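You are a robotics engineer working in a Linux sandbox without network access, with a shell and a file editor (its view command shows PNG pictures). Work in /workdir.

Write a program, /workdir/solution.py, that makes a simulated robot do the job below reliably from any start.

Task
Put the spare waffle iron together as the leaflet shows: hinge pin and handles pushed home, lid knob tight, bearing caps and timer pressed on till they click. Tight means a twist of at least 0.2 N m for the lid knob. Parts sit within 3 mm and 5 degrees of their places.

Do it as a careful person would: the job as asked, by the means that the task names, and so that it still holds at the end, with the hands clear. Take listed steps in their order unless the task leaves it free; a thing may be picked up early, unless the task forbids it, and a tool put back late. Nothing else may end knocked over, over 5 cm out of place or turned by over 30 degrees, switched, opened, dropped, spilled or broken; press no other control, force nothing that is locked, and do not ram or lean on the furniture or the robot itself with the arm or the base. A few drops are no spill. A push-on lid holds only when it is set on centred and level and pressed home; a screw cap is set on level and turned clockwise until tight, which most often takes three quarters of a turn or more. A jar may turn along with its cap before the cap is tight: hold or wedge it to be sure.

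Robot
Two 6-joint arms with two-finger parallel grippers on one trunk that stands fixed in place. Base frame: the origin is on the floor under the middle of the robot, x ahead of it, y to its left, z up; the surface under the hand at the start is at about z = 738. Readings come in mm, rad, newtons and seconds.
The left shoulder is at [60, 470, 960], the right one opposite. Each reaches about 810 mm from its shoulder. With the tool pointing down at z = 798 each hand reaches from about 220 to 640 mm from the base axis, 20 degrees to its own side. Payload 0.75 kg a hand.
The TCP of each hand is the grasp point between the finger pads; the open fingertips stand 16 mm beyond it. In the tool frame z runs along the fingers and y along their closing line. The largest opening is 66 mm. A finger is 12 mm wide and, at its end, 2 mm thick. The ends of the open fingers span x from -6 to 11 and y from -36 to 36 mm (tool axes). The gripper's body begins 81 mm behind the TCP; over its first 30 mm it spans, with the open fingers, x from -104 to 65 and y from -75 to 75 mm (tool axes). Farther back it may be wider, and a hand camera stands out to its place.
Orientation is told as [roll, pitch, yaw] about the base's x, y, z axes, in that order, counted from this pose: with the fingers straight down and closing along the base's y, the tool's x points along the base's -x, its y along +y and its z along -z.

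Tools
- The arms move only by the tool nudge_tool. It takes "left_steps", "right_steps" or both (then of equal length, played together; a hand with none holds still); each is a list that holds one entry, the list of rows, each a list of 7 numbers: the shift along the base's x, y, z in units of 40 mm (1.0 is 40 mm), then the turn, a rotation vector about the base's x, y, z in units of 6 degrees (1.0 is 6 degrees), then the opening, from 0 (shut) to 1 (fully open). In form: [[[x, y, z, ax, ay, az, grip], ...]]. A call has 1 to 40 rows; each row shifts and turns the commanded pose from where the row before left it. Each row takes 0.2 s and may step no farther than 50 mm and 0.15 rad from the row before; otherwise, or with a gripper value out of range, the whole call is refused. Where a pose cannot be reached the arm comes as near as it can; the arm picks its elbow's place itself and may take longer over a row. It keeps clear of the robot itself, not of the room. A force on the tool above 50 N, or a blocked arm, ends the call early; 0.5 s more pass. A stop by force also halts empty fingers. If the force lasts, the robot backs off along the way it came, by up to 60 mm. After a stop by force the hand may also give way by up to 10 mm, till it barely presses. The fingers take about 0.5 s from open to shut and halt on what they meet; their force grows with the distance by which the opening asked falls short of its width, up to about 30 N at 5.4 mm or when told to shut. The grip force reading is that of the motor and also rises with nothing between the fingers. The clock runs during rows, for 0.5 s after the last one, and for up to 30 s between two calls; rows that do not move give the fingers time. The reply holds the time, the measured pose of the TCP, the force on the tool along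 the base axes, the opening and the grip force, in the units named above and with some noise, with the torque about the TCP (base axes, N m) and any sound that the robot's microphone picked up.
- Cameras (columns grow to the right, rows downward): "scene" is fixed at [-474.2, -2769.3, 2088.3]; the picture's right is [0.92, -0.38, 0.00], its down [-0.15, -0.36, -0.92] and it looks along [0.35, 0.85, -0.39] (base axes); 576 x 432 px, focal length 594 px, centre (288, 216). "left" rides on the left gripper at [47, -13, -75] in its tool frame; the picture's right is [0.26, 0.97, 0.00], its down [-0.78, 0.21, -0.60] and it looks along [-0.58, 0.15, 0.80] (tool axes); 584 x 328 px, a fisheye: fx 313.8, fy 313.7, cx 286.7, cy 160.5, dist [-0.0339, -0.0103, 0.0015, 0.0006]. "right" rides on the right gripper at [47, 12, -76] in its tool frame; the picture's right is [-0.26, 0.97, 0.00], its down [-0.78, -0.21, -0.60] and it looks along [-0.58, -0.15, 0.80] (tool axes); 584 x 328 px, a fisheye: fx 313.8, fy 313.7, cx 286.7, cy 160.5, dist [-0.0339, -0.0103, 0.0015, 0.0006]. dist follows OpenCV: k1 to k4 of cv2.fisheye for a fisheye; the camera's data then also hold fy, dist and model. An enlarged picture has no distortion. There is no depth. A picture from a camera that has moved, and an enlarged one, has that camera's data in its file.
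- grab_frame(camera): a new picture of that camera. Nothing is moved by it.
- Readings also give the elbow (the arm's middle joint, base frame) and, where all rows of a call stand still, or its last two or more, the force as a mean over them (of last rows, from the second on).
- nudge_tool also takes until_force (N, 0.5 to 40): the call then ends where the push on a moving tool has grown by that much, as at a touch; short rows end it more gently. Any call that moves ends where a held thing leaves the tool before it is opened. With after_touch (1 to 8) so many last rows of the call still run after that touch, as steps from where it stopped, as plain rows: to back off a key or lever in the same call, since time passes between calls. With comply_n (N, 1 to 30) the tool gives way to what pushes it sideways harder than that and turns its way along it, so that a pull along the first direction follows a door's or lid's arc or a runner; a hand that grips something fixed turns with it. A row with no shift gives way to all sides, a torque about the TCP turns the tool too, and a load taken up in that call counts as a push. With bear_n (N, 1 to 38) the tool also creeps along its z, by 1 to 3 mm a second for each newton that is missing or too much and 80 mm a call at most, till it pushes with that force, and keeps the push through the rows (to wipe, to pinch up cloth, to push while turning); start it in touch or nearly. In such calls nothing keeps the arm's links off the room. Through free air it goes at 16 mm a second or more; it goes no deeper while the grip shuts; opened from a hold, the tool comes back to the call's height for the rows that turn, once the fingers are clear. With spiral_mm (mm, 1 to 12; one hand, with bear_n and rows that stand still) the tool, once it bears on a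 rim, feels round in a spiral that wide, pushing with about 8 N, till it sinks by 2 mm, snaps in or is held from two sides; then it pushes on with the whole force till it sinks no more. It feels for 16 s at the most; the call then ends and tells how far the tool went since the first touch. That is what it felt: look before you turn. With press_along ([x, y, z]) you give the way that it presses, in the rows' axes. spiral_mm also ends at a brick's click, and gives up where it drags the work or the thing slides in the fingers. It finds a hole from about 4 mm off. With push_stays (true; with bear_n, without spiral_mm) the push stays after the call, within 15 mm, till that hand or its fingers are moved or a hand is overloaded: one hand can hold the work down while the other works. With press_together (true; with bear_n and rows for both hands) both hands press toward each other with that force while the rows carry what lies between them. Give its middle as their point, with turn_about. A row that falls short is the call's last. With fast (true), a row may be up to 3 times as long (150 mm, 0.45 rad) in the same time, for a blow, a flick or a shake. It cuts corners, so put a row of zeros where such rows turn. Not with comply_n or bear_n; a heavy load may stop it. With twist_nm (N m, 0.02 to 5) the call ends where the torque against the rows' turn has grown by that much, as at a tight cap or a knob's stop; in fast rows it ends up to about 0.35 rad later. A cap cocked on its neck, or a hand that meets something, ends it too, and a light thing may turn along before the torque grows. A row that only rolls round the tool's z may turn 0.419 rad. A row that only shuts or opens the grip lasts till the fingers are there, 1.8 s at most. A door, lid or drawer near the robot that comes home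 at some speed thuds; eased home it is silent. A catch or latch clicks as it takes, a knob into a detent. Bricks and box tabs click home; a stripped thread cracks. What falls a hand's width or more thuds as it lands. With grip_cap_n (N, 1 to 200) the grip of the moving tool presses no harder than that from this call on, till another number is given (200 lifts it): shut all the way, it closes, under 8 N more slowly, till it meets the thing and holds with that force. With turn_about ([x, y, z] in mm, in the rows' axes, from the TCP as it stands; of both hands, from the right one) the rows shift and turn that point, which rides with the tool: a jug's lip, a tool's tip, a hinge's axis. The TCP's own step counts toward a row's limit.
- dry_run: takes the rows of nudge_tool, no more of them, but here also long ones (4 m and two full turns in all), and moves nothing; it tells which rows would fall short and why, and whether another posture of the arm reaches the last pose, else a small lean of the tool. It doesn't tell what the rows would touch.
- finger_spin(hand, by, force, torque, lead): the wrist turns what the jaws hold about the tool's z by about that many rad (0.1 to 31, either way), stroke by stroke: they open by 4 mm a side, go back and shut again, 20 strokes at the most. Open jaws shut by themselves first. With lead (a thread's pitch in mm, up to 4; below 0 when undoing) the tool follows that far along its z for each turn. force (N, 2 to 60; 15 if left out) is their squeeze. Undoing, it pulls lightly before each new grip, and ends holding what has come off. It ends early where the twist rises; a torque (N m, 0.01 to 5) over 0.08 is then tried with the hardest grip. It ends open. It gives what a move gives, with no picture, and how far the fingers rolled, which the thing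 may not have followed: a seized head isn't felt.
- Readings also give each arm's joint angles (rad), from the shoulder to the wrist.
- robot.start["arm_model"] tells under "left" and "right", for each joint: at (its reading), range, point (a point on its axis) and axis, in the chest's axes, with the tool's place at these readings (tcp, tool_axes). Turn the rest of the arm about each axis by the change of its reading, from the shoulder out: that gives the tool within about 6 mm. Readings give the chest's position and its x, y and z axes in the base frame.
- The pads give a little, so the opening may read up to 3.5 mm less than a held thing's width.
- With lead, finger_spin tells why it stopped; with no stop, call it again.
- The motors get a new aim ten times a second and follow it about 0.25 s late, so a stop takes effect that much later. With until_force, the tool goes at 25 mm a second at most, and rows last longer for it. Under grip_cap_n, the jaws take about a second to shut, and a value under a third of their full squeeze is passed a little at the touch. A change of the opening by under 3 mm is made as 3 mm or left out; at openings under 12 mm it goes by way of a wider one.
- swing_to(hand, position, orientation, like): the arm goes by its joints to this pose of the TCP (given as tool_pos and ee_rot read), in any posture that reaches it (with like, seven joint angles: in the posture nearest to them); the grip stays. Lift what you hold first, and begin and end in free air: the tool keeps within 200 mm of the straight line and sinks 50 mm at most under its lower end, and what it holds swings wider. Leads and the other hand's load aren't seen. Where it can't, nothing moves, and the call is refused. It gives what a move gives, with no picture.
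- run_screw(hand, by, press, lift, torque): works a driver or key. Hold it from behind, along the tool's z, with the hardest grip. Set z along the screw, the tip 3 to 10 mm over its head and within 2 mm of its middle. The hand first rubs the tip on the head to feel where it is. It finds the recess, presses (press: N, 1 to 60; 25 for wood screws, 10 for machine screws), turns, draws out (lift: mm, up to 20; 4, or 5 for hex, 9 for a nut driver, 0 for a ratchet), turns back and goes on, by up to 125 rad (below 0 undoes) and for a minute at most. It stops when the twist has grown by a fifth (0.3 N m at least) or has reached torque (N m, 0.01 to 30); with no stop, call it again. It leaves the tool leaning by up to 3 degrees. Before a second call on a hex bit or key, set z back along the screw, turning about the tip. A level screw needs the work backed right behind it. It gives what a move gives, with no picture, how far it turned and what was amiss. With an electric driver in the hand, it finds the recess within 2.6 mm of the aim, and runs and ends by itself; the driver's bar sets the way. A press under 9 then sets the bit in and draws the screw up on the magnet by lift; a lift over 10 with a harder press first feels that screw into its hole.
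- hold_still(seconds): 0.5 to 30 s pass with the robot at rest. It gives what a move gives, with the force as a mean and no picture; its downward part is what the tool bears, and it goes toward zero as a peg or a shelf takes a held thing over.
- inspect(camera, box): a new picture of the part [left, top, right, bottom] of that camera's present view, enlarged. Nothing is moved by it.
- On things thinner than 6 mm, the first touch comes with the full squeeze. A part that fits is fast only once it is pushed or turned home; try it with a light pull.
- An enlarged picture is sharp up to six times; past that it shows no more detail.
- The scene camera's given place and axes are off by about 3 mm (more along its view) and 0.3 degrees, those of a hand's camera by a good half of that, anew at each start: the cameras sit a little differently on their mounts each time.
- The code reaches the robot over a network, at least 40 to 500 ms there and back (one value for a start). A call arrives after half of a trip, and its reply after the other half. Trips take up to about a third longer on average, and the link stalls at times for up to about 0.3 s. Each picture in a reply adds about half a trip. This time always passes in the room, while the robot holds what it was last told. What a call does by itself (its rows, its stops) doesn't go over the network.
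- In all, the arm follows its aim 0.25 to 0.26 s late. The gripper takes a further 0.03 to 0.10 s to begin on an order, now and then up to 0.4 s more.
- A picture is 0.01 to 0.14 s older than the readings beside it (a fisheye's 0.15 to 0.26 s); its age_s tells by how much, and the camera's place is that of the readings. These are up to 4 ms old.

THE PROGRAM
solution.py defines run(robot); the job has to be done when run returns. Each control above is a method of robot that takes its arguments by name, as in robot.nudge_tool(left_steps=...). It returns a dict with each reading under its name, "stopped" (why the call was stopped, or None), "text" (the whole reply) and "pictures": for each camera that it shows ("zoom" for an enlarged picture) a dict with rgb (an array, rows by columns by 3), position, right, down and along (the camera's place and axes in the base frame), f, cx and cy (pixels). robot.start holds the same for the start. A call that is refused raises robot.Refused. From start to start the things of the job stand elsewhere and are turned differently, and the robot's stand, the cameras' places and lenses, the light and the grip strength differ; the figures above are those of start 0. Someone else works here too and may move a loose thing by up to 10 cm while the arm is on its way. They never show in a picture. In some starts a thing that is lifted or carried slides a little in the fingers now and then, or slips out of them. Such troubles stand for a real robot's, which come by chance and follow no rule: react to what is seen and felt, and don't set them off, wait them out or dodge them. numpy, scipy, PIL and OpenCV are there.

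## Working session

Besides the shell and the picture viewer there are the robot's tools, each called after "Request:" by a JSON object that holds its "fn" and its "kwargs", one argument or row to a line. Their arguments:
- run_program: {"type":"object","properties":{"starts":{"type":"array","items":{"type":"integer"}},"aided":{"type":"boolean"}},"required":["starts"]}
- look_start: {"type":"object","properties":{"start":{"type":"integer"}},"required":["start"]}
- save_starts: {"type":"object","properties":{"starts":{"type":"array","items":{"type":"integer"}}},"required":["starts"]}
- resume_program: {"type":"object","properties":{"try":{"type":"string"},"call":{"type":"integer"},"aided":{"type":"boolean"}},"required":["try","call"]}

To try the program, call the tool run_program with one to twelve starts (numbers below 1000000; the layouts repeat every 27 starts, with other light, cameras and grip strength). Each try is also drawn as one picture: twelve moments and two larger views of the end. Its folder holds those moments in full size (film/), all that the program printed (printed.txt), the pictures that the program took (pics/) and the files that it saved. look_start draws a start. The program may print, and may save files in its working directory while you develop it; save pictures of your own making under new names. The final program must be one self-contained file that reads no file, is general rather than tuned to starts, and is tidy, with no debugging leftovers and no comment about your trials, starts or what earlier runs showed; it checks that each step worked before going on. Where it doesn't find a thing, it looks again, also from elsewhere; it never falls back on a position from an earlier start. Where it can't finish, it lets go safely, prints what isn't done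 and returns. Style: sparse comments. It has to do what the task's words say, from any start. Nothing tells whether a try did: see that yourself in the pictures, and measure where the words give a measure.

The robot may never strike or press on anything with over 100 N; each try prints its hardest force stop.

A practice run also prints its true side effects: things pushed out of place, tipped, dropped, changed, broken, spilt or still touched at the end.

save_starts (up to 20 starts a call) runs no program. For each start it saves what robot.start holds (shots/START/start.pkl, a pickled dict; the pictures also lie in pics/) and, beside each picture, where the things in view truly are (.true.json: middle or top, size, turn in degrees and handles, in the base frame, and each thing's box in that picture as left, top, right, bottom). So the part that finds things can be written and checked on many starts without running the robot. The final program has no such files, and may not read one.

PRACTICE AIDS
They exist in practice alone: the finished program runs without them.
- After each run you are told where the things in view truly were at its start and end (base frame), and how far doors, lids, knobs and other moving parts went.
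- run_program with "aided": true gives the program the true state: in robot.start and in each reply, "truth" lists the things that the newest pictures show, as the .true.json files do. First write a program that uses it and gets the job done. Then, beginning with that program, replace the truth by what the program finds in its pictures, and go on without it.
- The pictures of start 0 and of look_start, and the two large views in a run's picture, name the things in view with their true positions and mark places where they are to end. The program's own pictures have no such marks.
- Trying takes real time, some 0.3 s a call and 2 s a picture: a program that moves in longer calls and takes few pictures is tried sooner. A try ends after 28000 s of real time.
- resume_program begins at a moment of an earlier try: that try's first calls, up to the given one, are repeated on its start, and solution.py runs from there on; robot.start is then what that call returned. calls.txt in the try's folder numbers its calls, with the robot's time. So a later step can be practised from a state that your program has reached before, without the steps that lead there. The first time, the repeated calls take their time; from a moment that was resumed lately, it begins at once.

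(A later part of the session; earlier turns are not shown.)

```bash
cd /workdir && cat src/l_pair.py
```

```text
# ---------------------------------------------------------------- parts that take both hands

OVER = 56
BOTH_GRIPS = {HOUSING: (grips_at((-116, 0, 40), EY, 55, play=5.5), grips_at((232, 0, 22), EY, 14.6, play=10)),
              EARED: ([g for g in every_grip(EARED) if apply(g.T, PAD)[1] > 35],
                      [g for g in every_grip(EARED) if apply(g.T, PAD)[1] < -100])}


def passing(poses, step):
    """The poses on a way through the given ones."""
    found = []
    for A, B in zip(poses, poses[1:]):
        far, turned = gap(A, B)
        n = int(max(far, 300 * turned) / step) + 1
        found += [blend(A, B, (k + 1) / n) for k in range(n)]
    return found


def level_with(T, B):
    return shifted(T, (B - T)[2, 3] * EZ)


class Pair(Fitter):
    def plan_both(self, seat, start, rooms=None):
        """The handiest (cost, left grip, right grip) to bring a part from start to its seat, or None."""
        rooms = rooms or [Room(self, arm, False, [seat.part]) for arm in self.arms]
        way = [start, level_with(start, seat.pose(OVER))]
        way += passing([way[1], seat.pose(OVER)], 110) + [seat.pose(seat.short)]
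        options = []
        for arm, room, grips in list(zip(self.arms, rooms, BOTH_GRIPS[seat.kind]))[::-1]:
            options.insert(0, [])
            rated = [(g.cost + self.worst_stance(arm, [T @ g.T for T in way], seat.kind.weight / 2), g) for g in grips]
            for cost, g in sorted(rated, key=lambda r: r[0]):
                if cost < np.inf and len(options[0]) < 5 and arm.joints(start @ g.T @ pose(-55 * EZ)) is not None:
                    spare = [room.clearance(arm.joints(T @ g.T), g.opening) for T in (start, seat.pose(seat.short + 3))]
                    if min(spare) > 0.5:
                        options[0].append((cost + max(0, 9 - spare[0]) / 12, g, apply(g.T, hand_points(g.opening))))
            if not options[0]:
                return None
        pairs = [(a + b, left, right) for a, left, P in options[0] for b, right, Q in options[1]
                 if nearest(cKDTree(P), Q, 50).min() > 48]
        return min(pairs, key=lambda p: p[0], default=None)

    def better_places(self, seat, places):
        """Those poses on the table from which both hands take a part clearly more easily than from where it lies."""
        if seat.part.parent is not self.table:
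            return []
        now = self.plan_both(seat, seat.part.pose())
        rooms = [Room(self, arm, False, [seat.part] + self.loose_small()) for arm in self.arms]
        plans = [(self.plan_both(seat, self.table.pose() @ T, rooms), T) for T in places]
        return sorted(((plan[0], T) for plan, T in plans if plan and (not now or plan[0] < now[0] - 0.6)), key=lambda p: p[0])

    def stage_housing(self, seat):
        places = self.better_places(seat, [T for _, T in sorted(self.housing_places(), key=lambda p: p[0])[:72:3]])
        if places:
            self.move_large(self.housing, self.left, places)

    def plan_slide(self, part, goal, room):
        """A grip and the stops by which the left hand draws a part over the table to goal, or None."""
        arm, start = self.left, part.pose()
        goal = min(alike(part.kind, goal), key=lambda T: gap(T, start)[1])
        rated = [(g.cost + self.worst_stance(arm, [start @ g.T @ pose(-55 * EZ), start @ g.T, goal @ g.T]), g)
                 for g in every_grip(part.kind)]
        apart = min(10, nearest(room.things, apply(start, part.kind.coarse), 20).min() - 1)
        for cost, grip in sorted(rated, key=lambda r: r[0])[:40]:
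            for aside in ((x, y, 0) for y in (0, 25, 50) for x in (80, 160, 240) if cost < np.inf):
                stops = [pose(goal[:3, 3] + aside, start[:3, :3]), goal]
                poses = passing([start] + stops, 25)
                path = [arm.joints(T @ grip.T) for T in poses]
                if all(q is not None and room.clearance(q, grip.opening) > 3
                       and nearest(room.things, apply(T, part.kind.coarse), 20).min() > apart for q, T in zip(path, poses)):
                    return grip, stops
        return None

    def slide(self, arm, part, grip, stops):
        self.reach_for(arm, part, grip)
        self.grasp(arm, part, grip)
        arm.borne, arm.borne_at, arm.touching = part.kind.weight / 2, PAD, None
        try:
            for T in passing([part.pose()] + stops, 90):
                self.glide(arm, shifted(T, 5 * EZ) @ inv(part.local), 8)
            arm.touching = self.table
            self.advance(arm, lambda: stops[-1] @ inv(part.local), -EZ, 4.0, 2.0)
        finally:
            local = self.laid_like(part, UPRIGHT)
            self.let_go(arm, self.table, local, lying(local, 2.0, 2.0))
        self.sight(arm, part)

    def stage_eared(self, seat):
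        """Draws the grid to the frame's front left corner, where the right hand gets at one of its ears."""
        part, corner = seat.part, apply(self.frame.local, (-270, -20, 0))
        places = [T for turn in (25, 40, 55) for _, T in sorted(
            self.spots(part, [flat(0, 0, 0, turn * DEG)], 14, self.loose_small()),
            key=lambda spot: np.linalg.norm(spot[1][:3, 3] - corner))[:40:4]]
        self.face_right(part)
        room = Room(self, self.left, False, [part] + self.loose_small())
        for _, T in self.better_places(seat, places):
            if plan := self.plan_slide(part, self.table.pose() @ T, room):
                swept = [apply(B, EARED.coarse) for B in passing([part.pose()] + plan[1], 25)]
                self.clear_spot(np.vstack(swept + [apply(T, 1.25 * EARED.coarse)]))
                self.slide(self.left, part, *plan)
                return self.face_right(part)

    def face_right(self, part):
        """Both ears are alike; the one that the right hand takes counts as the front one."""
        if part.pose()[:2, 1] @ (1, 0.5) < 0:
            part.put(part.parent, part.local @ flat(0, 0, 0, np.pi), spread(1.5, 1.5, 0.5, 0.3, 0.3, 1.5))

    def holders(self, part):
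        return [arm for arm in self.arms if arm.held is part and arm.has_hold()]

    def carry(self, part, goals, step):
        """Moves a part through some poses with the hands that hold it."""
        arms, now, helper = self.holders(part), part.pose(), self.other(part.parent)
        poses = passing([now] + goals, step)
        paths = {arm: [arm.joints(T @ inv(now) @ arm.pose(), 0.0) for T in poses] for arm in arms}
        if any(q is None for path in paths.values() for q in path):
            raise Trouble(f"the hands do not reach with the {part.kind.name}")
        pad = lambda arm: apply(inv(part.pose()) @ arm.pose(), PAD)
        pivot, was = pad(part.parent), pad(helper)
        for arm in arms:
            self.get_in_step(arm)
        if not self.send({arm: arm.rows(path) + arm.still(2) for arm, path in paths.items()}):
            raise Trouble(f"the hands were stopped with the {part.kind.name}")
        for arm in arms:
            if arm.touching is None:
                arm.learn()
        if helper in arms:
            turn = np.cross(unit(was - pivot), unit(pad(helper) - pivot))
            part.local = part.local @ pose(pivot, rot(turn)) @ pose(-pivot)

    def study_by_both(self, part, much=1.0):
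        if len(self.holders(part)) < 2:
            raise Trouble(f"the {part.kind.name} slipped out")
        pivot = pose(apply(inv(part.local), PAD))
        doubt = lambda k: part.loosen(seen_from(pivot, spread(0.8, 0.6, 0.8, 1.0, 0.5, 0.3) * k * k))
        doubt(much)
        for arm in self.arms:
            view = self.picture(arm)
            self.search(view, [part], doubt)
            self.measure_work(view)

    def lower_by_both(self, seat):
        part = seat.part
        for k in range(4):
            for out in (12, 5, 3):
                self.study_by_both(part)
                self.carry(part, [seat.pose(seat.depth + out)], 4)
            for arm in self.arms:
                arm.touching = seat.base
            for out in [*range(seat.depth, int(seat.short) - 1, -3)] + [-2] * (not seat.short):
                sway = [shifted(seat.pose(out + 2), 0.8 * k * seat.across(a)) for a in range(7) if k and out > 3]
                self.carry(part, sway + [seat.pose(out)], 2)
            self.unsettle()
            self.study_by_both(part)
            self.report(seat)
            if seat.out() < 1.5 * seat.short + 2.5 and seat.turned() < 4:
                return
            self.carry(part, [seat.pose(seat.depth + 12)], 4)
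            for arm in self.arms:
                arm.touching = None
        raise Trouble(f"the {part.kind.name} does not go in")

    def share_load(self, part):
        levers = [np.linalg.norm(apply(part.pose(), part.kind.centre) - arm.pose()[:3, 3]) for arm in self.arms]
        for arm, lever in zip(self.arms, levers[::-1]):
            arm.held, arm.slipped, arm.touching = part, False, None
            arm.borne, arm.borne_at = part.kind.weight * lever / sum(levers), PAD

    def bring_by_both(self, seat, lead):
        """Lifts a part over the posts and lowers it into its seat; lead is the hand with the firmer grip."""
        part, start = seat.part, (seat.part.parent, seat.part.local)
        plan = self.plan_both(seat, part.pose())
        if plan is None:
            raise Trouble(f"the hands do not both get at the {part.kind.name}")
        for arm, arm.hold in zip(self.arms, plan[1:]):
            self.reach_for(arm, part, arm.hold)
        for arm in self.arms:
            arm.grip = 0.0
        self.send({arm: arm.still(5) for arm in self.arms})
        part.put(lead, inv(lead.pose()) @ part.pose(), spread(1, 1, 0.5, 1, 0.5, 0.5))
        self.share_load(part)
        try:
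            if len(self.holders(part)) < 2:
                raise Trouble(f"the fingers missed the {part.kind.name}")
            self.carry(part, [shifted(part.pose(), 25 * EZ)], 5)
            self.study_by_both(part, 2)
            self.carry(part, [level_with(start[0].pose() @ start[1], seat.pose(OVER)), seat.pose(OVER)], 11)
            self.lower_by_both(seat)
        except Trouble:
            self.bring_down(seat, start)
            raise

    def bring_down(self, seat, start):
        """Ends a carry that has gone wrong: back at its start if that can be, else where the part is."""
        part, ends = seat.part, [start, (seat.base, seat.local)]
        holders, over_start = self.holders(part), level_with(start[0].pose() @ start[1], seat.pose(OVER))
        below = [end for end in ends if np.linalg.norm((end[0].pose() @ end[1] - part.pose())[:2, 3]) < 20]
        end = None
        try:
            if len(holders) == 1:
                part.put(holders[0], inv(holders[0].pose()) @ part.pose(), spread(1, 1, 1, 1, 1, 1))
                self.leave(self.other(holders[0]))
                if not below:
                    self.catch_again(part, holders[0])
            if len(self.holders(part)) == 2 and not (below and below[0] is start):
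                self.carry(part, [level_with(part.pose(), over_start), over_start], 8)
                below = [start]
            if holders:
                self.carry(part, [below[0][0].pose() @ below[0][1]], 5)
                end = below[0]
        finally:
            if end is None:
                for arm in self.holders(part):
                    self.advance(arm, lambda: level_with(arm.pose(), shifted(self.table.pose(), 30 * EZ)), -EZ, 3.0, step=8.0)
            self.release_by_both(part, *(end or (self.table, self.laid_like(part, UPRIGHT))))
            if end is None:
                self.lose(part)

    def catch_again(self, part, holder):
        """Takes hold again of the end that has slipped from one hand, and lifts it as it was."""
        arm, level, held, fits = self.other(holder), part.pose(), part.local, []
        holder.touching = part
        views = [self.picture(eye) for eye in self.arms]
        for angle in np.arange(-48, 49, 4) * DEG:
            local = pose(PAD, ry(angle)) @ pose(-PAD) @ held
            cov = seen_from(inv(local) @ pose(PAD), spread(2, 1, 2, 2, 2.5, 2))
            part.put(holder, local, cov)
            if part.centre()[2] < apply(level, part.shape.middle)[2] + 1:
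                found = [self.expect(view, part).best(self.belief.dice) for view in views]
                fits.append((sum(max(0, f.worth() - 0.35) * min(f.shown, 120) for f in found), local, cov))
        part.put(holder, *max(fits, key=lambda f: f[0])[1:])
        if not any([self.measure(view, part) for view in views]):
            raise Trouble(f"the {part.kind.name} hangs out of sight")
        _, arm.hold = self.handiest([arm], part, BOTH_GRIPS[part.kind][self.arms.index(arm)], [level])
        self.reach_for(arm, part, arm.hold)
        self.set_grip(arm, 0)
        self.share_load(part)
        if not arm.has_hold():
            raise Trouble(f"the fingers missed the {part.kind.name}")
        self.carry(part, [level], 5)

    def leave(self, arm):
        arm.held, arm.borne = None, 0.0
        self.get_in_step(arm)
        self.relax(arm)
        self.draw_back(arm, arm.hold.opening)

    def release_by_both(self, part, base, local):
        arms = [arm for arm in self.arms if arm.held is part]
        part.put(base, local, spread(2, 2, 2, 2, 1, 1))
        part.fitted = base is not self.table
        for arm in arms:
            arm.borne, arm.held, arm.touching = 0.0, None, part
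            self.get_in_step(arm)
        self.relax(*arms)
        for arm in arms:
            arm.grip = arm.hold.opening / 66
        self.send({arm: arm.still(4) for arm in arms})
        for arm in arms:
            self.draw_back(arm, arm.hold.opening)
```

```bash
cd /workdir && cat src/i_survey.py
```

```text
# ---------------------------------------------------------------- looking over the table

LARGE = (FRAME, EARED, BOSSED, LID, HOUSING, PAN)
SMALL = (BLOCK, HANDLE, PIN, TIMER, CAP, KNOB)
PAIRS = (BLOCK, HANDLE, CAP)
LOOKS = {"right": ((400, -560), (690, -620), (640, -360), (590, -150), (380, -260), (380, -80)),
         "left": ((400, 260), (680, 380), (630, 140), (560, -80), (380, -20))}
MIDDLES = ((600, -150), (660, -230), (560, -60), (700, -80), (500, -260), (450, -100), (600, 80), (600, -400))
STENCILS = {}


def mouth_shape():
    s = Shape(1.0)
    s.prism(rectangle(pm(8), pm(6.1, 10))[::-1], (-35.6, 20), "x", caps=(CREASE, None), sides=False)
    return s.done()


MOUTH = mouth_shape()


def telltale(kind, X):
    """The edges that tell a part from one that is much like it, or from itself turned round."""
    x, y, z = X.T
    return {EARED: abs(y) > 88, HOUSING: (z > 28) | (x > 182), PAN: z > 17, LID: abs(x) > 97}.get(kind, z > 16)


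def by_pieces(fit, kind):
    """For each third of a part and for its telltale: the share that is in view, and how much of that fits."""
    eye = inv(fit.C)[:3, 3]
    X, seen, _ = fit.shape.facing(eye)
    seen[seen] = ~fit.shape.hides(X[seen], eye)
    along = X[:, np.ptp(X[:, :2], axis=0).argmax()]
    third = np.digitize(along, np.percentile(along[seen], (33, 67)))
    pieces = np.array([third == 0, third == 1, third == 2, telltale(kind, X)])
    t = fit.trace(9999)
    if len(t.uv) < 12:
        return np.zeros((2, 4))
    t.search(4)
    trust = t.pull(fit.C, max(1.0, 0.25 * fit.view.cam.f[0] / np.linalg.norm(eye)))[1]
    shown = pieces[:, t.index].sum(1)
    return shown / (pieces[:, seen].sum(1) + 1e-9), pieces[:, t.index] @ trust / (shown + 1e-9)


class Trial:
    """A kind of part tried at a place in a view."""

    def __init__(self, kind, local, fit, bar):
        self.kind, self.local, self.fit, self.rank, self.good = kind, local, fit, 0.0, False
        if fit.shown > (60 if kind in LARGE else 10) and fit.strain < 30:
            shares, fits = by_pieces(fit, kind)
            worth = fit.worth() - max(0.0, 0.5 - tint(fit.view, kind, fit.C))
            self.rank = worth + 0.4 * (fits[3] - 0.5) * (shares[3] > 0.2) - 0.12 * (kind in (PAN, BOSSED))
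            self.good = worth > bar and fits.min() > 0.35 and shares.min() > (0.4 if kind in LARGE else 0.7)


class Finder(Rig):
    def __init__(self, robot):
        super().__init__(robot)
        self.probe = Part(self.belief, KNOB, self.table, np.eye(4), np.zeros((6, 6)))
        self.turn, self.leads = 0, []

    def of_kind(self, kind):
        return [p for p in self.parts if p.kind is kind]

    def missing(self):
        return [k for k in LARGE + SMALL if len(self.of_kind(k)) < 1 + (k in PAIRS)]

    def unexplained(self, view, claimed=()):
        """The pixels that show no known thing."""
        back, other = inv(view.arm.eye.pose()), self.other(view.arm)
        covered = np.zeros(view.free.shape, np.uint8)
        clouds = [(apply(p.pose(), p.kind.coarse), 7) for p in self.parts] + [(P, 7) for P in claimed] + [
            (self.leaflet, 11), (apply(other.pose(), hand_points(66)), 15), (other.limbs(), 45)]
        for P, radius in clouds:
            P = apply(back, P)
            P = P[P[:, 2] > 20]
            sizes = radius * view.cam.f[0] / np.linalg.norm(P, axis=1)
            for uv, size in zip(view.cam.pixels(P).round().astype(int).tolist(), sizes.round().astype(int).tolist()):
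                cv2.circle(covered, uv, size, 1, -1)
        return covered == 0

    def candidates(self, view, kind, free):
        if kind not in STENCILS:
            STENCILS[kind] = Stencil(kind, UPRIGHT)
        eye = inv(self.table.pose()) @ view.arm.eye.pose()
        low, high = np.maximum(eye[:2, 3] - 430, (260 if kind in LARGE else 200, -860)), np.minimum(eye[:2, 3] + 430, (880, 620))
        sweep = Sweep(view, inv(eye), STENCILS[kind], low, high, free)
        return [(score, poses) for score, poses in sweep.places(kind.turns, 2 if kind in LARGE else 3)
                if np.linalg.norm((poses[0] - eye)[:3, 3]) < 600]

    def trial(self, view, kind, local, leeway):
        probe = self.probe
        probe.kind, probe.shape = kind, kind.shape
        probe.put(self.table, local, lying(local, 60, 30))
        wide = self.expect(view, probe)
        sight, up = unit(kind.shape.middle - inv(wide.C0)[:3, 3]), local[2, :3]
        pinned = np.zeros((6, 6))
        pinned[:3, :3] = (np.eye(3) - np.outer(sight, sight)) / leeway ** 2
        pinned[3:, 3:] = np.outer(up, up) * (kind.shape.size / leeway) ** 2
        S = np.linalg.inv(np.linalg.inv(wide.S) + pinned)
        wide.C = Fit(view, kind.shape, wide.C0, (S + S.T) / 2, wide.others).best(self.belief.dice).C
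        return Trial(kind, local, wide.refine(), 0.58 - 0.04 * self.turn)

    def adopt(self, trial):
        kind, local, fit, view = trial.kind, trial.local, trial.fit, trial.fit.view
        part = next((p for p in self.lost if p.kind is kind), None)
        if part is None:
            part = Part(self.belief, kind, self.table, local, lying(local, 60, 30))
        else:
            self.lost.remove(part)
            part.put(self.table, local, lying(local, 60, 30))
        self.belief.take(view.arm.eye, part, fit)
        part.trust, part.sense = 1, 0.0
        self.parts.append(part)
        self.record(view, part, fit, True)
        self.check_ends(view, part)

    def crowded(self, kind, local):
        P = apply(self.table.pose() @ local, kind.coarse)
        return any((nearest(cKDTree(apply(p.pose(), p.kind.coarse)[:, :2]), P[:, :2], 6) < 6).mean() > 0.2
                   for p in self.parts if p.parent is self.table)

    def find_large(self, view):
        """The best fit goes first; one that is too little in view is not taken, but keeps others off its place."""
        free, claimed = self.unexplained(view), []
        hints = [(kind, view.arm.eye.pose(), self.table.pose() @ T) for kind in self.missing() if kind in LARGE
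                 for score, poses in self.candidates(view, kind, free) if score > 0.2 for T in poses]
        while hints:
            trials = [self.trial(view, kind, self.sighted_anew(view, eye, T), 5.0) for kind, eye, T in hints]
            self.noted(view, trials)
            best = max(trials, key=lambda t: t.rank)
            if best.good:
                self.adopt(best)
            elif best.rank > 0.55:
                claimed.append(apply(view.arm.eye.pose() @ best.fit.C, best.kind.coarse))
                self.follow_up(best)
            hints = [h for h, t in zip(hints, trials) if t.rank > 0.35 and t.kind in self.missing()
                     and t is not best and (gap(t.local, best.local)[0] > 100 or best.rank < 0.55 and not best.good)]
        return claimed

    def sighted_anew(self, view, eye, T):
        """The place on the table that a view shows where it showed T, when its camera was thought to be at eye."""
        now = inv(self.table.pose()) @ view.arm.eye.pose()
        T = now @ inv(eye) @ T
        return flat(*(now + (T - now) * now[2, 3] / (now - T)[2, 3])[:2, 3], 0, yaw_of(T))

    def find_small(self, view, claimed):
        """Each place that may show a small part is enlarged, and all kinds that come into question are tried on it."""
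        free, arm = self.unexplained(view, claimed), view.arm
        hints = [(score, kind, T) for kind in self.missing() if kind in SMALL
                 for score, poses in self.candidates(view, kind, free) if score > 0.45 for T in poses]
        for _, _, at in sorted(hints, key=lambda h: -h[0]):
            here = [h for h in hints if gap(h[2], at)[0] < 25]
            hints = [h for h in hints if gap(h[2], at)[0] >= 25]
            here = [(kind, T) for _, kind, T in here if kind in self.missing() and not self.crowded(kind, T)]
            if here:
                close = self.picture(arm, apply(self.table.pose() @ at, (0, 0, 15)), 130)
                trials = [self.trial(close, kind, T, 3.0) for kind, T in here]
                self.noted(close, trials)
                best = max(trials, key=lambda t: t.rank)
                if best.good:
                    self.adopt(best)
                else:
                    self.follow_up(best)

    def follow_up(self, trial):
        if trial.rank > 0.68 - 0.06 * self.turn:
            self.leads.append((trial.kind, trial.fit.view.arm.eye.pose() @ trial.fit.C))

    def noted(self, view, trials):
        pass

    def check_ends(self, view, part):
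        """A handle is open at one end only; True if it turns out to lie the other way round."""
        if part.kind is not HANDLE:
            return False
        fit, flip = self.expect(view, part), flat(0, 0, 0, np.pi)
        for k, C in ((1, fit.C), (-1, fit.C @ flip)):
            sight = inv(C)[:3, 3] - (-37, 0, 10)
            pixels = -unit(sight)[0] * 12 * view.cam.f[0] / np.linalg.norm(sight)
            t = Trace(view, MOUTH, C, fit.others)
            if pixels > 9 and len(t.uv) > 35:
                t.search(4)
                shown = t.pull(C, 1.0 + pixels / 30)[1].mean()
                part.sense += k * (shown - 0.52) * min(pixels / 15, 2.0)
                self.noted_end(view, part, k, pixels, shown)
        if part.sense < 0:
            part.sense = -part.sense
            part.put(part.parent, part.local @ flip, spread(1.5, 1.5, 0.5, 0.5, 0.5, 1.5))
            return True
        return False

    def noted_end(self, *a):
        pass

    def measure_all(self, view, but=None, within=420):
        """Checks the parts near the camera; one that is missed in plain view too often counts as lost."""
        eye = view.arm.eye.pose()[:3, 3]
        near = [p for p in self.parts if p is not but and np.linalg.norm(p.centre() - eye) < within]
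        for part in sorted(near, key=lambda p: (p.trust < 2, -p.shape.size)):
            if part.trust < 2 and not self.in_plain_view(view, part):
                continue
            seen = self.measure(view, part, 0.41 if part.trust > 1 else 0.51 - 0.03 * self.turn)
            part.trust = min(3, part.trust + (seen is True) - (seen is False and self.in_plain_view(view, part)))
            if part.trust <= 0 and part.parent is self.table and not part.fitted:
                self.lose(part)

    def scan(self, arm):
        view = self.picture(arm)
        self.measure_all(view, within=640)
        self.find_small(view, self.find_large(view))

    def find_mouth(self, arm, part):
        """Looks at a handle from one of its ends."""
        sideways = lambda T: -abs(unit((T @ arm.eye.local)[:3, 3] - part.centre()) @ part.pose()[:3, 0])
        poses = [T for far in (230, 300, 380) for T in self.viewpoints(arm, part.centre(), far, (45, 35, 55))]
        if self.go_to_any(arm, sorted(poses, key=lambda T: sideways(T) + 0.1 * self.belief.dice.rand())):
            self.measure_all(self.picture(arm))
            close = self.picture(arm, part.centre(), 110)
            if part in self.parts and self.measure(close, part) and self.check_ends(close, part):
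                self.measure(close, part)

    def in_plain_view(self, view, part):
        fit = self.expect(view, part)
        return by_pieces(fit, part.kind)[0].mean() > 0.7 and np.linalg.norm(fit.C[:3, 3]) < 540

    def look_at(self, arm, at, distance):
        at = at + self.belief.dice.randn(3) * (20, 20, 0) * self.turn
        steepness = np.roll((70, 60, 50, 40), -self.turn)
        if self.go_to_any(arm, self.viewpoints(arm, at, distance, steepness, (290, 120))):
            self.scan(arm)

    def spot_frame(self, view):
        trials = [self.trial(view, FRAME, T, 5.0) for _, poses in self.candidates(view, FRAME, view.free) for T in poses]
        self.noted(view, trials)
        best = max(trials, key=lambda t: t.rank, default=None)
        if best is None or not best.good:
            return False
        if self.parts:
            fit = self.expect(view, self.parts[0])
            fit.C = best.fit.C
            self.belief.take(view.arm.eye, self.parts[0], fit.refine())
            self.record(view, self.parts[0], fit, True)
            return fit.strain < 25
        self.adopt(best)
        return True

    def view_frame(self, arm, wrists):
        """Measures the frame with the wrist turned in some ways; returns how often that worked."""
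        frame, seen = self.parts[0], 0
        for wrist in wrists:
            self.leaflet = apply(frame.pose(), crust(corners(pm(260), (135, 345), (0, 275)), 12.0))
            poses = [T for far in (400, 480) for T in self.viewpoints(arm, frame.centre(), far, (60, 70, 50, 40))]
            if self.go_to_any(arm, sorted(poses, key=lambda T: np.abs(arm.joints(T)[3::2] - wrist).sum())):
                seen += bool(self.measure(self.picture(arm), frame, 0.5))
        return seen

    def get_bearings(self, arm):
        """A hand's camera points some degrees off at first; views of the frame from several sides tell how far."""
        before, parts = self.belief.snapshot(), list(self.parts)
        for k, spot in enumerate(MIDDLES):
            self.turn = k // 3
            at = parts[0].centre() + (*np.subtract(spot, MIDDLES[0]) / 3, 0) if parts else apply(self.table.pose(), (*spot, 0))
            if self.go_to_any(arm, self.viewpoints(arm, at, 450, np.roll((70, 60, 50, 40), -self.turn), (290, 120))):
                if self.spot_frame(self.picture(arm)) and self.view_frame(arm, ((0.5, 1), (-0.5, -1), (0, 0))) > 1:
                    self.parts[0].trust = 3
                    return
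            self.belief.restore(before)
            self.parts = list(parts)
        raise Trouble("the frame is not found")

    def survey(self):
        """Looks over the table till each part has been seen twice, in each round from other places."""
        for self.turn in range(4):
            for arm in self.arms[::-1]:
                mine = lambda T: outreach(arm.hand, T) < outreach(self.other(arm).hand, T)
                self.leads += [(p.kind, p.pose()) for p in self.lost if mine(p.pose()) and not self.turn]
                looks = list(LOOKS[arm.hand])
                for _ in range(16):
                    self.leads = [(k, T) for k, T in self.leads if k in self.missing()]
                    lead = next((k for k, (_, T) in enumerate(self.leads) if mine(T)), None)
                    if lead is not None and (self.lost or not looks):
                        kind, T = self.leads.pop(lead)
                        self.look_at(arm, apply(T, kind.shape.middle), 300 + kind.shape.size)
                        self.leads = [(k, B) for k, B in self.leads if gap(T, B)[0] > 60]
                    elif looks and self.missing():
                        self.look_at(arm, apply(self.table.pose(), (*looks.pop(0), 0)), 450 - 35 * self.turn)
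                for part in list(self.parts):
                    if part in self.parts and part.trust < 2 and mine(part.pose()):
                        self.look_at(arm, part.centre(), 260 + part.shape.size)
                for part in self.of_kind(HANDLE):
                    if part.sense < 0.25 and mine(part.pose()) and not part.fitted:
                        self.find_mouth(arm, part)
                self.rest(arm)
        self.turn = 0
        if self.missing():
            raise Trouble("not found: " + ", ".join(kind.name for kind in self.missing()))
```

```bash
cd /workdir && cat src/k_table.py; cat exp14.py; cat mk.sh lg.sh
```

```text
# ---------------------------------------------------------------- making room, and drawing the frame within reach

WORK_X, WORK_Y = 372, -130
CELL = 5.0
BACKS = {HANDLE: presses_on((0, 0, 23), EX, 34, 50), PIN: presses_on((0, -28, 23), EY, 16, 50)}


class Workplace(Hands):
    def plan_table(self):
        """The table reaches at least as far as the parts on it; the frame is to come to its near edge."""
        self.frame, self.housing, self.lid = (self.of_kind(kind)[0] for kind in (FRAME, HOUSING, LID))
        self.axes = flat(*self.frame.local[:2, 3], 0, yaw_of(self.frame.local))
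        P = apply(inv(self.axes), np.vstack([apply(p.local, p.kind.coarse) for p in self.parts]))[:, :2]
        self.low, self.high, self.staged = P.min(0), P.max(0), np.eye(4)
        y = min(0, max(self.low[1] + 106, apply(inv(self.axes), (WORK_X, WORK_Y + 150, 0))[1]))
        for work_y in WORK_Y - np.arange(0, 81, 20):
            x = (work_y - apply(self.axes, (0, y, 0))[1]) / self.axes[1, 0]
            self.lay_lanes(0, 0, x, y)
            if self.housing_places():
                break
        self.under_handles = apply(self.axes @ flat(x, y, 0), crust(corners((170, 262), pm(38), (0, 10)), 8.0))

    def lay_lanes(self, x0, y0, x, y):
        self.stops = [vec(x0, y), vec(x, y)]
        self.lanes = [(vec(x0 - 170, y - 105), vec(x0 + 170, max(y, y0) + 105)),
                      (vec(min(x, x0) - 170, y - 105), vec(max(x, x0) + 170, y + 105))]

    def footprint(self, kind, local):
        return thinned(apply(inv(self.axes) @ local, kind.coarse)[:, :2], 8.0)

    def from_lanes(self, P):
        return np.min([np.linalg.norm(P - np.clip(P, low, high), axis=-1) for low, high in self.lanes]
                      + [np.full(P.shape[:-1], 999.0)], axis=0)

    def covers(self, part, points):
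        P = apply(part.pose(), part.kind.coarse)
        return cKDTree(points[:, :2]).query(P[:, :2])[0].min() < 20

    def in_lane(self, part):
        return (self.from_lanes(self.footprint(part.kind, part.local)).min() < 14
                or part.kind in SMALL and part.kind is not BLOCK and self.covers(part, self.under_handles))

    def spots(self, part, rests, apart, ignore=(), also=()):
        """Free poses on the table for a part, each with the room that it has to spare."""
        origin = self.low - 320
        grid = np.moveaxis(np.indices(((self.high + 320 - origin) / CELL).astype(int)), 0, -1) * CELL + origin
        cells = lambda P: tuple(np.clip(np.round((P - origin) / CELL).astype(int), 0, np.array(grid.shape[:2]) - 1).T)
        empty = np.ones(grid.shape[:2], np.uint8)
        taken = [apply(p.pose(), p.kind.skin) for p in self.parts if p is not part and p not in ignore]
        if part.kind in SMALL and part.kind is not BLOCK:
            taken.append(self.under_handles)
        for pan in self.of_kind(PAN):
            if pan is not part and pan.parent is self.table:
                inward = unit((shoulder("right") - pan.centre()) * (1, 1, 0))
                taken.append(apply(pan.pose(), PAN.skin) + inward * np.clip(outreach("right", pan.pose()) - 590, 0, 110))
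        for P in taken + [self.leaflet, *also]:
            empty[cells(apply(inv(self.axes), P)[:, :2])] = 0
        room = np.minimum(cv2.distanceTransform(empty, cv2.DIST_L2, 5) * CELL - apart, self.from_lanes(grid) - 22)
        on_table = np.minimum(grid - self.low, self.high - grid).min(-1) - 12
        middles = grid[::2, ::2][on_table[::2, ::2] > 0]
        found = []
        for rest in rests:
            P = apply(rest, part.kind.coarse)
            spare = np.full(len(middles), 99.0)
            for field, points in ((room, P), (on_table, P[P[:, 2] < 12])):
                for p in thinned(points[:, :2], 8.0 if part.kind in SMALL else 16.0):
                    spare = np.minimum(spare, field[cells(middles + p)])
            found += [(s, self.axes @ shifted(rest, (*m, 0))) for s, m in zip(spare, middles) if s > 0]
        return found

    def draw_nearer(self, part):
        """Drags a part that lies crosswise and far off towards the shoulder, with the fingertips on its back."""
        arm, grip = self.handiest(self.arms, part, BACKS[part.kind])
        inward = unit((shoulder(arm.hand) - part.centre()) * (1, 1, 0))
        others = np.vstack([apply(p.pose(), p.kind.coarse) for p in self.parts if p is not part])
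        far = 0
        while (far < outreach(arm.hand, part.pose()) - 520 and not self.covers(part, others - inward * (far + 5))
               and arm.joints(shifted(part.pose() @ grip.T, inward * (far + 5))) is not None):
            far += 5
        self.reach_for(arm, part, grip)
        self.advance(arm, lambda: part.pose() @ grip.T, -EZ, 5.0, 3.0)
        start = arm.pose()
        self.play(arm, [shifted(start, inward * d) for d in range(0, far + 1, 5)], -4 * EZ)
        local = shifted(part.local, (arm.pose() - start)[:3, 3] * (1, 1, 0))
        part.put(self.table, local, lying(local, 6, 6))
        self.relax(arm)
        self.draw_back(arm, grip.opening)
        self.sight(arm, part)

    def shift_to(self, part, arms, places):
        """Brings a part to the best of some (cost, pose on the table)."""
        places = sorted(places, key=lambda p: p[0])
        sides = [[p for p in places if k * (p[1][1, 3] - WORK_Y) > 0] for k in BOTH]
        places = [(cost, self.table.pose() @ T) for side in sides for cost, T in side[:12] + side[12:400:12]]
        grips = every_grip(part.kind) + askew_grips(part.kind)
        plan = self.choose(arms, part, grips, places)
        for _ in range(3):
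            if plan is None and places and part.kind in BACKS:
                self.draw_nearer(part)
                plan = self.choose(arms, part, grips, places)
        if plan is None:
            raise Trouble(f"no way to move the {part.kind.name}")
        _, arm, grip, place = plan
        self.take(arm, part, grip)
        self.set_down(arm, inv(self.table.pose()) @ place)

    def parking_places(self, part, also=()):
        """Upright poses for a small part where the hand that is to fit it reaches it well."""
        rests = [flat(0, 0, 0, a * DEG) for a in (range(0, 360, 30) if part.kind.turns else (0,))]
        at_left = lambda T: apply(inv(self.axes), T[:3, 3])[0] < self.stops[1][0] - 170
        either = part.kind in (BLOCK, CAP) and not any(
            p.fitted or at_left(p.pose()) for p in self.of_kind(part.kind) if p is not part)
        places = []
        for spare, T in self.spots(part, rests, 24, also=also):
            out = (T[:3, 3] - shoulder("left" if either and at_left(T) else "right"))[:2]
            far = np.linalg.norm(out)
            across = abs(unit(out) @ T[:2, 0 if part.kind is PIN else 1]) if part.kind.turns else 0
            cost = max(0, far - 490) / 100 * (1 + across) + max(0, 290 - far) / 40 + max(spare / 40, (8 - spare) / 8)
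            places += [(cost, B) for B in ([T] if part.kind.turns else alike(part.kind, T)[::4])]
        return places

    def park(self, part, also=()):
        self.shift_to(part, self.arms, self.parking_places(part, also))

    def put_back(self, arm):
        """Lays the held part down where it came from, or else at the nearest free place."""
        part = arm.held
        if arm.touching is not None:
            self.relax(arm)
            self.lift(arm)
        rests = [flat(0, 0, 0, a * DEG) for a in range(0, 360, 20)]
        rate = lambda T: (gap(T, part.rested)[0] / 300
                          + self.stance(arm, self.table.pose() @ T @ inv(part.local), part.kind.weight))
        for k in range(4):
            places = sorted((T for _, T in self.spots(part, rests, 25)[::7]), key=rate) if k else [part.rested]
            try:
                return self.set_down(arm, places[min(10 * k * k - 10 * k, len(places) - 1)])
            except Trouble:
                if arm.held is None or not arm.has_hold() or k == 3:
                    raise

    def loose_small(self):
        return [p for p in self.parts if p.kind in SMALL and p.parent is self.table]

    def clear_spot(self, wanted):
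        for p in self.loose_small():
            if self.covers(p, wanted):
                self.park(p, [wanted])

    def housing_places(self):
        """Both hands reach the housing if its long stem lies at the frame's front left corner."""
        corner = self.axes @ flat(*self.stops[-1] + (-190, -115), 0)
        rests = [flat(0, 0, 0, -a * DEG) for a in (17, 24, 31, 38, 45)]
        return [(np.linalg.norm(apply(T, (250, 0, 0)) - corner[:3, 3]) / 25 + abs(yaw_of(inv(corner) @ T) + 0.54) * 2
                 + max(0, 280 - apply(T, (232, 0, 0))[0]) / 8, T)
                for _, T in self.spots(self.housing, rests, 16, self.loose_small())]

    def move_large(self, part, arm, places):
        if not places:
            raise Trouble(f"no room for the {part.kind.name}")
        best = min(places, key=lambda p: p[0])
        self.clear_spot(apply(best[1], part.kind.skin))
        self.shift_to(part, [arm], [best])

    def lid_places(self):
        rest = flat(0, 0, 0, yaw_of(inv(self.axes) @ self.lid.local))
        return [(np.linalg.norm(T[:3, 3] - self.lid.local[:3, 3]) / 100, T)
                for _, T in self.spots(self.lid, [rest], 14, self.loose_small())]

    def prepare(self):
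        """Clears a lane, and brings the frame through it to where both hands reach all of it."""
        x, y = apply(inv(self.axes), self.frame.local[:3, 3])[:2]
        self.lay_lanes(x, y, *self.stops[1])
        if self.in_lane(self.lid):
            self.move_large(self.lid, self.right, self.lid_places())
        if gap(self.housing.local, self.staged)[0] > 20:
            self.move_large(self.housing, self.left, self.housing_places())
            self.staged = self.housing.local
        while waiting := [p for p in self.loose_small() if self.in_lane(p)]:
            self.park(min(waiting, key=lambda p: p.local[1, 3]))
        if self.lost:
            raise Trouble(f"the {self.lost[0].kind.name} has been moved")
        self.bring_frame()

    def frame_offset(self, stop):
        return apply(self.axes, (*stop, 0)) - self.frame.local[:3, 3]

    def drag_frame(self, arm, stop, press):
        frame, kept, start = self.frame, arm.bias.copy(), arm.pose()
        way = unit(self.frame_offset(stop))
        for _ in range(12):
            left = self.frame_offset(stop)
            if left @ way < 6:
                break
            was = arm.pose()[:3, 3]
            goal = pose((*(was + unit(left) * min(35, np.linalg.norm(left)))[:2], start[2, 3]), start[:3, :3])
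            path = self.line(arm, arm.pose(), goal, 4.0)
            if path is None:
                break
            push = (3 + 0.25 * press) * way - press * EZ
            free = self.send({arm: arm.rows(path, np.linspace(arm.pushing, push, len(path))) + arm.still(2)})
            arm.pushing = push
            self.advanced(arm, lambda: goal, way, 8)
            if free:
                off = arm.q - path[-1]
                arm.bias += 0.5 * off
            frame.local = shifted(frame.local, (arm.pose()[:3, 3] - was) * (1, 1, 0))
            frame.loosen(lying(frame.local, 5, 2.5))
            if not free or not self.measure(self.picture(arm), frame):
                frame.loosen(lying(frame.local, 12, 4))
                break
        arm.bias = kept
        self.relax(arm)

    def pull_frame(self):
        """Hooks the fingertips behind the fence, and draws the frame to the table's near edge."""
        arm, frame, stop = self.right, self.frame, self.stops[0]
        grips = [Grip(vec(0, -84 - 7 * np.sin(a), 18 + 7 * np.cos(a) + 5.5 * np.sin(a)), k * EX, rx(a) @ -EZ, 34, 0)
                 for a in np.arange(0, 41, 5) * DEG for k in BOTH]
        grips = [g for g in grips if g.T[1, 0] < 0]
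        _, grip = self.handiest([arm], frame, grips, [shifted(frame.pose(), self.frame_offset(stop))])
        self.reach_for(arm, frame, grip)
        self.advance(arm, lambda: frame.pose() @ grip.T, -EZ, 10.0, 6.0)
        self.drag_frame(arm, stop, 12)
        self.glide(arm, shifted(arm.pose(), 15 * EZ), 5)
        self.draw_back(arm, grip.opening)
        self.sight(arm, frame)

    def slide_frame(self):
        """Draws the frame sideways by one of its posts."""
        offset = self.frame_offset(self.stops[1])
        arm = self.left if offset[1] > 0 else self.right
        x = -150 * SIDE[arm.hand]
        grips = grips_at((x, 0, 72), EY, 56, lean=70, play=5) + grips_at((x, 0, 80), EX, 30, 0.3, 70)
        _, grip = self.handiest([arm], self.frame, grips, [shifted(self.frame.pose(), offset)])
        self.reach_for(arm, self.frame, grip)
        self.set_grip(arm, 0)
        self.drag_frame(arm, self.stops[1], 0)
        self.draw_back(arm, grip.opening)
        self.sight(arm, self.frame)

    def bring_frame(self):
        for _ in range(3):
            if self.frame_offset(self.stops[0]) @ self.axes[:3, 1] < -15:
                self.pull_frame()
        for _ in range(3):
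            if abs(self.frame_offset(self.stops[1]) @ self.axes[:3, 0]) > 15:
                self.slide_frame()
        self.lanes = []

def run(robot):
    w = Full(Spy(robot)); w.moves = []
    full_run(w, w.work)
#!/bin/bash
# usage: mk.sh extra files...
cat src/[a-z]_*.py "$@" > solution.py && python -m py_compile solution.py && wc -l solution.py
#!/bin/bash
# lg.sh RUN [regex of kinds to show views for]
awk -v pat="${2:-XXX}" '/^    v[0-9]/ { if ($0 ~ pat || $0 ~ /BAD/) print; next } {print}' runs/$1/out.txt | cut -c1-${3:-175}
```

```bash
cd /workdir && cat src/dev_log.py; cat res.py
```

```text
import pickle, time, copy
np.set_printoptions(suppress=True, precision=2, linewidth=200)
OUT = open("out.txt", "w")
def say(*a):
    print(*a, file=OUT, flush=True)
NAMES = {'waffle iron frame': (FRAME, 0), 'drip pan': (PAN, 0), 'bearing block': (BLOCK, 0), 'iron housing': (HOUSING, -41), 'eared waffle grid': (EARED, 0),
         'bossed waffle grid': (BOSSED, 0), 'iron lid': (LID, -62.5), 'hinge pin': (PIN, 0), 'iron handle': (HANDLE, 0), 'bearing cap': (CAP, 0), 'lid knob': (KNOB, 0), 'clip-on timer': (TIMER, 0)}
def true_parts(reply):
    return [(NAMES[t['name']][0], flat(*t['centre'][:2], t['foot_top_z'][0], t['yaw'] * DEG) @ flat(NAMES[t['name']][1], 0, 0), t) for t in reply.get('truth', []) if t['name'] in NAMES]
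def show(T):
    return '(%.1f %.1f %.1f | %.1f %.1f %.1f)' % (*T[:3, 3], *Rotation.from_matrix(T[:3, :3]).as_euler('xyz', degrees=True))
class Spy:
    def __init__(self, robot):
        self.robot, self.start, self.Refused, self.n, self.truth, self.pic = robot, robot.start, robot.Refused, 0, true_parts(robot.start), None
    def __getattr__(self, name):
        def call(**kw):
            r = getattr(self.robot, name)(**kw); self.n += 1
            if r.get('truth'):
                new = true_parts(r)
                for k in {k for k, _, _ in new}:
                    mine, old = [t for t in new if t[0] is k], [t for t in self.truth if t[0] is k]
                    for t in mine:
                        if old: old.pop(int(np.argmin([gap(o[1], t[1])[0] for o in old])))
                    self.truth = [t for t in self.truth if t[0] is not k] + mine + old
            if r.get('pictures'): self.pic = list(r['pictures'].values())[0]
            extra = {k: v for k, v in r.items() if not k.startswith(("left_", "right_", "chest", "stopped in")) and k not in ("text", "pictures", "truth", "time", "head pan, tilt") and v is not None and 'times;' not in k and 'joints allow' not in k and k not in ('taken', 'stops so far')}
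            if extra: say('   !! call', self.n, name, str(extra)[:420])
            return r
        return call
class Logged:
    views = None
    def picture(self, arm, *a, **k):
        view = super().picture(arm, *a, **k)
        self.flush(); self.cur = (self.robot.n, view, [])
        if self.views is not None:
            self.views.append(dict(n=self.robot.n, hand=arm.hand, pic=self.robot.pic, reply={k: v for k, v in self.reply.items() if k not in ('pictures', 'truth')}, eye=arm.eye.pose(), truth=[(k.name, T) for k, T, t in self.robot.truth]))
        return view
    def flush(self):
        if getattr(self, 'cur', None):
            n, view, marks = self.cur
            im = (255 * (view.rgb / 255.) ** 0.75).astype(np.uint8); im[~view.free] = im[~view.free] // 2 + np.uint8([0, 0, 60])
            for uv, good in marks:
                for u in uv: cv2.circle(im, tuple(np.round(u * 8).astype(int)), 4, (0, 255, 0) if good else (255, 0, 255), -1, cv2.LINE_AA, 3)
            cv2.putText(im, '%d %s' % (n, view.arm.hand), (3, 14), 0, 0.5, (255, 255, 0))
            cv2.imwrite('v%04d.jpg' % n, im[..., ::-1], [cv2.IMWRITE_JPEG_QUALITY, 90]); self.cur = None
    def record(self, view, part, fit, good):
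        if getattr(self, 'cur', None) and self.cur[1] is view: self.cur[2].append((fit.trace().uv, good))
        name = part.kind.name if hasattr(part, 'kind') else 'fingers'
        err = ''
        ts = [T for k, T, t in self.robot.truth if hasattr(part, 'kind') and k is part.kind]
        if ts:
            P = part.pose(); T = min(ts, key=lambda T: np.linalg.norm(T[:3, 3] - P[:3, 3]))
            err = 'err %s %.1f' % (P[:3, 3] - T[:3, 3], wrap(yaw_of(P) - yaw_of(T), 2 * np.pi / part.kind.turns if part.kind.turns else 1e-9) / DEG)
        say('    v%d %s %-13s %s m%.2f n%3d s%4.1f d%s %s' % (self.robot.n, view.arm.hand[0], name, 'ok ' if good else 'BAD', fit.match, fit.shown, fit.strain, show(inv(fit.C0) @ fit.C), err))
    def noted(self, view, trials):
        for t in sorted(trials, key=lambda t: -t.rank)[:4]:
            fit, kind = t.fit, t.kind
            if t.rank > 0.3:
                P = view.arm.eye.pose() @ fit.C
                k, B, _ = min(self.robot.truth, key=lambda t: np.linalg.norm(t[1][:2, 3] - P[:2, 3]), default=(kind, P, 0))
                say('      try v%d %-13s r%.2f %s m%.2f n%3d s%4.1f tint %.2f sh%s f%s at %s  true %s %.0f mm %.0f deg' % (self.robot.n, kind.name, t.rank, 'GOOD' if t.good else 'no  ', fit.match, fit.shown, fit.strain, tint(view, kind, fit.C), *by_pieces(fit, kind), P[:2, 3].round(), k.name, np.linalg.norm(B[:2, 3] - P[:2, 3]), wrap(yaw_of(P) - yaw_of(B), 2 * np.pi / (kind.turns or 99)) / DEG))
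    def noted_end(self, view, part, k, pixels, shown):
        say('      end v%d k%d px %.0f shown %.2f sense %.2f' % (self.robot.n, k, pixels, shown, part.sense))
    def advanced(self, arm, goal, way, force):
        say('      adv c%d %s F%.1f left %.1f off %s w%.1f f%s dq%s' % (self.robot.n, arm.hand[0], force, (goal()[:3, 3] - arm.pose()[:3, 3]) @ way, show(pose(arm.pose()[:3, 3] - goal()[:3, 3], arm.pose()[:3, :3] @ goal()[:3, :3].T)), arm.width, arm.force.round(), ((arm.aim + arm.sag(arm.q) - arm.q) / DEG).round(1)))
    def take(self, arm, part, grip):
        T = part.pose() @ grip.T
        say('== take', part.kind.name, arm.hand, 'c%d r %.0f tilt %.0f slant %.0f' % (self.robot.n, np.linalg.norm((T[:3, 3] - shoulder(arm.hand))[:2]), np.arccos(-T[2, 2] * .99999) / DEG, grip.slant / DEG))
        super().take(arm, part, grip)
        say('   held w%.1f' % arm.width, show(inv(pose(PAD)) @ part.local @ grip.shut @ pose(PAD)))
    moves = None
    def send(self, plans, **how):
        r = super().send(plans, **how)
        if self.moves is not None:
            for arm in plans:
                self.moves.append(dict(n=self.robot.n, hand=arm.hand, q=arm.q.copy(), aim=arm.aim.copy(), side=arm.side.copy(), load=arm.load(arm.q), free=arm.touching is None and r, bias=arm.bias.copy(), force=arm.force, moment=np.array(self.reply[arm.hand + '_moment']), sag=arm.sag(arm.q), pushing=arm.pushing))
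        return r

def save_state(w, name):
    robot, w.robot, cur, w.cur, views, w.views = w.robot, None, getattr(w, 'cur', None), None, w.views, None
    kinds = {id(k): n for n, k in globals().items() if isinstance(k, Kind)}; shapes = {id(k.shape): n for n, k in globals().items() if isinstance(k, Kind)}
    class P(pickle.Pickler):
        def persistent_id(self, o):
            if id(o) in kinds: return ('k', kinds[id(o)])
            if id(o) in shapes: return ('s', shapes[id(o)])
            if isinstance(o, type) and globals().get(o.__name__) is o: return ('c', o.__name__)
    with open('state_%s_%d.pkl' % (name, robot.n), 'wb') as f: P(f).dump({k: v for k, v in w.__dict__.items() if k not in ('moves', 'reply')})
    say('## saved', name, robot.n)
    w.robot, w.cur, w.views = robot, cur, views
def load_state(cls, robot, blob, n):
    import io, base64, zlib
    class U(pickle.Unpickler):
        def persistent_load(self, p):
            return globals()[p[1]].shape if p[0] == 's' else globals()[p[1]]
    w = cls.__new__(cls); w.__dict__.update(U(io.BytesIO(zlib.decompress(base64.b64decode(blob)))).load()); w.robot = Spy(robot); w.robot.n = n
    return w
def truth_init(w):
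    zt = w.robot.truth[0][1][2, 3]
    for k, T, t in w.robot.truth:
        w.parts.append(Part(w.belief, k, w.table, shifted(T, (0, 0, -zt)), spread(3, 3, 0.15, 0.05, 0.05, 1)))
    w.leaflet = apply(w.of_kind(FRAME)[0].pose(), crust(corners(pm(260), (135, 345), (0, 275)), 12.0))
    for arm in w.arms: w.rest(arm)
    for arm in w.arms: w.calibrate_mount(arm)
    for arm, spots in ((w.right, ((600, -170), (380, -150), (690, -640), (390, -560))), (w.left, ((600, -100), (380, -80), (400, 230), (680, 380)))):
        for spot in spots:
            w.go_to_any(arm, w.viewpoints(arm, vec(*spot, 740), 450, (70, 60, 50), (290, 150)))
            w.measure_all(w.picture(arm), within=620)
        w.rest(arm)
def finish(w):
    w.flush(); pickle.dump(w.moves, open('moves.pkl', 'wb'))
    if w.views is not None: pickle.dump(w.views, open('views.pkl', 'wb'))
def _report(self, seat):
    tr = ''; part = seat.part
    ts = [t for k, T, t in self.robot.truth if k is part.kind]
    if ts:
        t = min(ts, key=lambda t: np.linalg.norm(np.array(t['centre']) - part.centre()))
        tr = 'truth %s z%s yaw %s' % (t['centre'], t['foot_top_z'], t['yaw'])
    say('   REPORT c%d' % self.robot.n, part.kind.name, 'vs seat', show(inv(seat.pose()) @ part.pose()), tr)
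Logged.report = _report
def _troubled(self, t):
    import traceback
    say('TROUBLE c%d' % self.robot.n, repr(t), '|', ' '.join(f.name for f in traceback.extract_tb(t.__traceback__)[1:]))
Logged.troubled = _troubled
class Full(Logged, Job):
    def look_at(self, arm, at, d):
        say('=== look', arm.hand, at.round(), 'turn', self.turn, 'c%d cpu %.0f' % (self.robot.n, time.process_time()), [k.name for k in self.missing()])
        super().look_at(arm, at, d)
    def lose(self, part):
        say('LOST c%d' % self.robot.n, part.kind.name); return super().lose(part)
    def steps(self):
        st = super().steps()
        if not hasattr(self, 'seats'): self.seats = [s for _, s in st]
        return [(f, s) for (f, _), s in zip(st, self.seats)]
    def attempt(self, action, most):
        say('#### attempt done=%d' % self.done, (ORDER + (FRAME,))[self.done].name if self.frame.fitted else 'table', 'c%d t%.0f cpu%.0f' % (self.robot.n, self.reply['time'], time.process_time()))
        save_state(self, 's%d' % self.done if self.frame.fitted else 'table')
        return super().attempt(action, most)
    def go_on(self):
        if not self.frame.fitted: self.attempt(self.prepare, 8)
        steps = self.steps(); self.assemble(steps[self.done:]); self.check_over(steps)
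def judge(w):
    """the true state against the seats"""
    w.robot.grab_frame(camera='scene')
    F = [T for k, T, t in w.robot.truth if k is FRAME][0]; ideal = {}
    for s in getattr(w, 'seats', []):
        B = (F if s.base is w.frame else ideal[s.base.kind]) @ s.local; ideal[s.kind] = B
        _, T, t = min([t for t in w.robot.truth if t[0] is s.kind], key=lambda t: gap(t[1], B)[0])
        D = inv(B) @ T
        say('JUDGE %-14s %s yaw %.1f height %.1f' % (s.kind.name, apply(D, s.kind.shape.middle) - s.kind.shape.middle, wrap(yaw_of(D), 2 * np.pi / (s.kind.turns or 9999)) / DEG, t['foot_top_z'][1] - t['foot_top_z'][0]))
def full_run(w, action):
    import traceback
    try:
        action(); say('FINISHED')
    except Exception:
        traceback.print_exc(file=OUT); say('FAILED')
    try:
        w.stand_back(); judge(w)
    except Exception:
        traceback.print_exc(file=OUT)
    finish(w)
def run_steps(w, first, last):
    w.frame.fitted = True
    if not hasattr(w, 'seats'): w.seats = [s for _, s in w.steps()]
    for k, (step, _) in enumerate(w.steps()):
        if first <= k <= last:
            say('#### step', k, step.__name__, 'c%d t%.0f cpu%.0f' % (w.robot.n, w.reply['time'], time.process_time()))
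            w.do_step(step, w.seats[k]); save_state(w, 's%d' % (k + 1))
def patch(w):
    for k, v in dict(clicks=0, pops=0, lost=[], turn=0, leads=[]).items(): w.__dict__.setdefault(k, v)
    for p in w.parts:
        for k, v in dict(trust=3, sense=1, rested=p.local).items(): p.__dict__.setdefault(k, v)
    if not hasattr(w, 'probe'): w.probe = Part(w.belief, KNOB, w.table, np.eye(4), np.zeros((6, 6)))
    for arm in w.arms:
        arm.eased = arm.watched = None; arm.slipped = False
        if not hasattr(arm, 'borne'): arm.borne, arm.borne_at = 0.0, np.zeros(3)
"""res.py RUN STATE 'code' -> builds solution.py that resumes there"""
import sys,glob,base64,zlib,subprocess,re
f=glob.glob(f'runs/{sys.argv[1]}/state_{sys.argv[2]}_*.pkl')[0]; n=int(f[:-4].split('_')[-1])
code=sys.argv[3]
if code.endswith('.py'): code=open(code).read()
blob=base64.b64encode(zlib.compress(open(f,'rb').read())).decode()
body='\n'.join('        '+l for l in code.split('\n'))
open('tmp/exp.py','w').write(f'''
class Dev(Full): pass
BLOB = "{blob}"
def run(robot):
    import traceback
    w = load_state(Dev, robot, BLOB, {n}); w.views = []; w.moves = []; w.reply = robot.start
    patch(w)
    try:
{body}
    except Exception:
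        traceback.print_exc(file=OUT)
    finish(w)
''')
subprocess.run('./mk.sh src/dev_log.py tmp/exp.py',shell=True); print('resume',sys.argv[1],'call',n)
```

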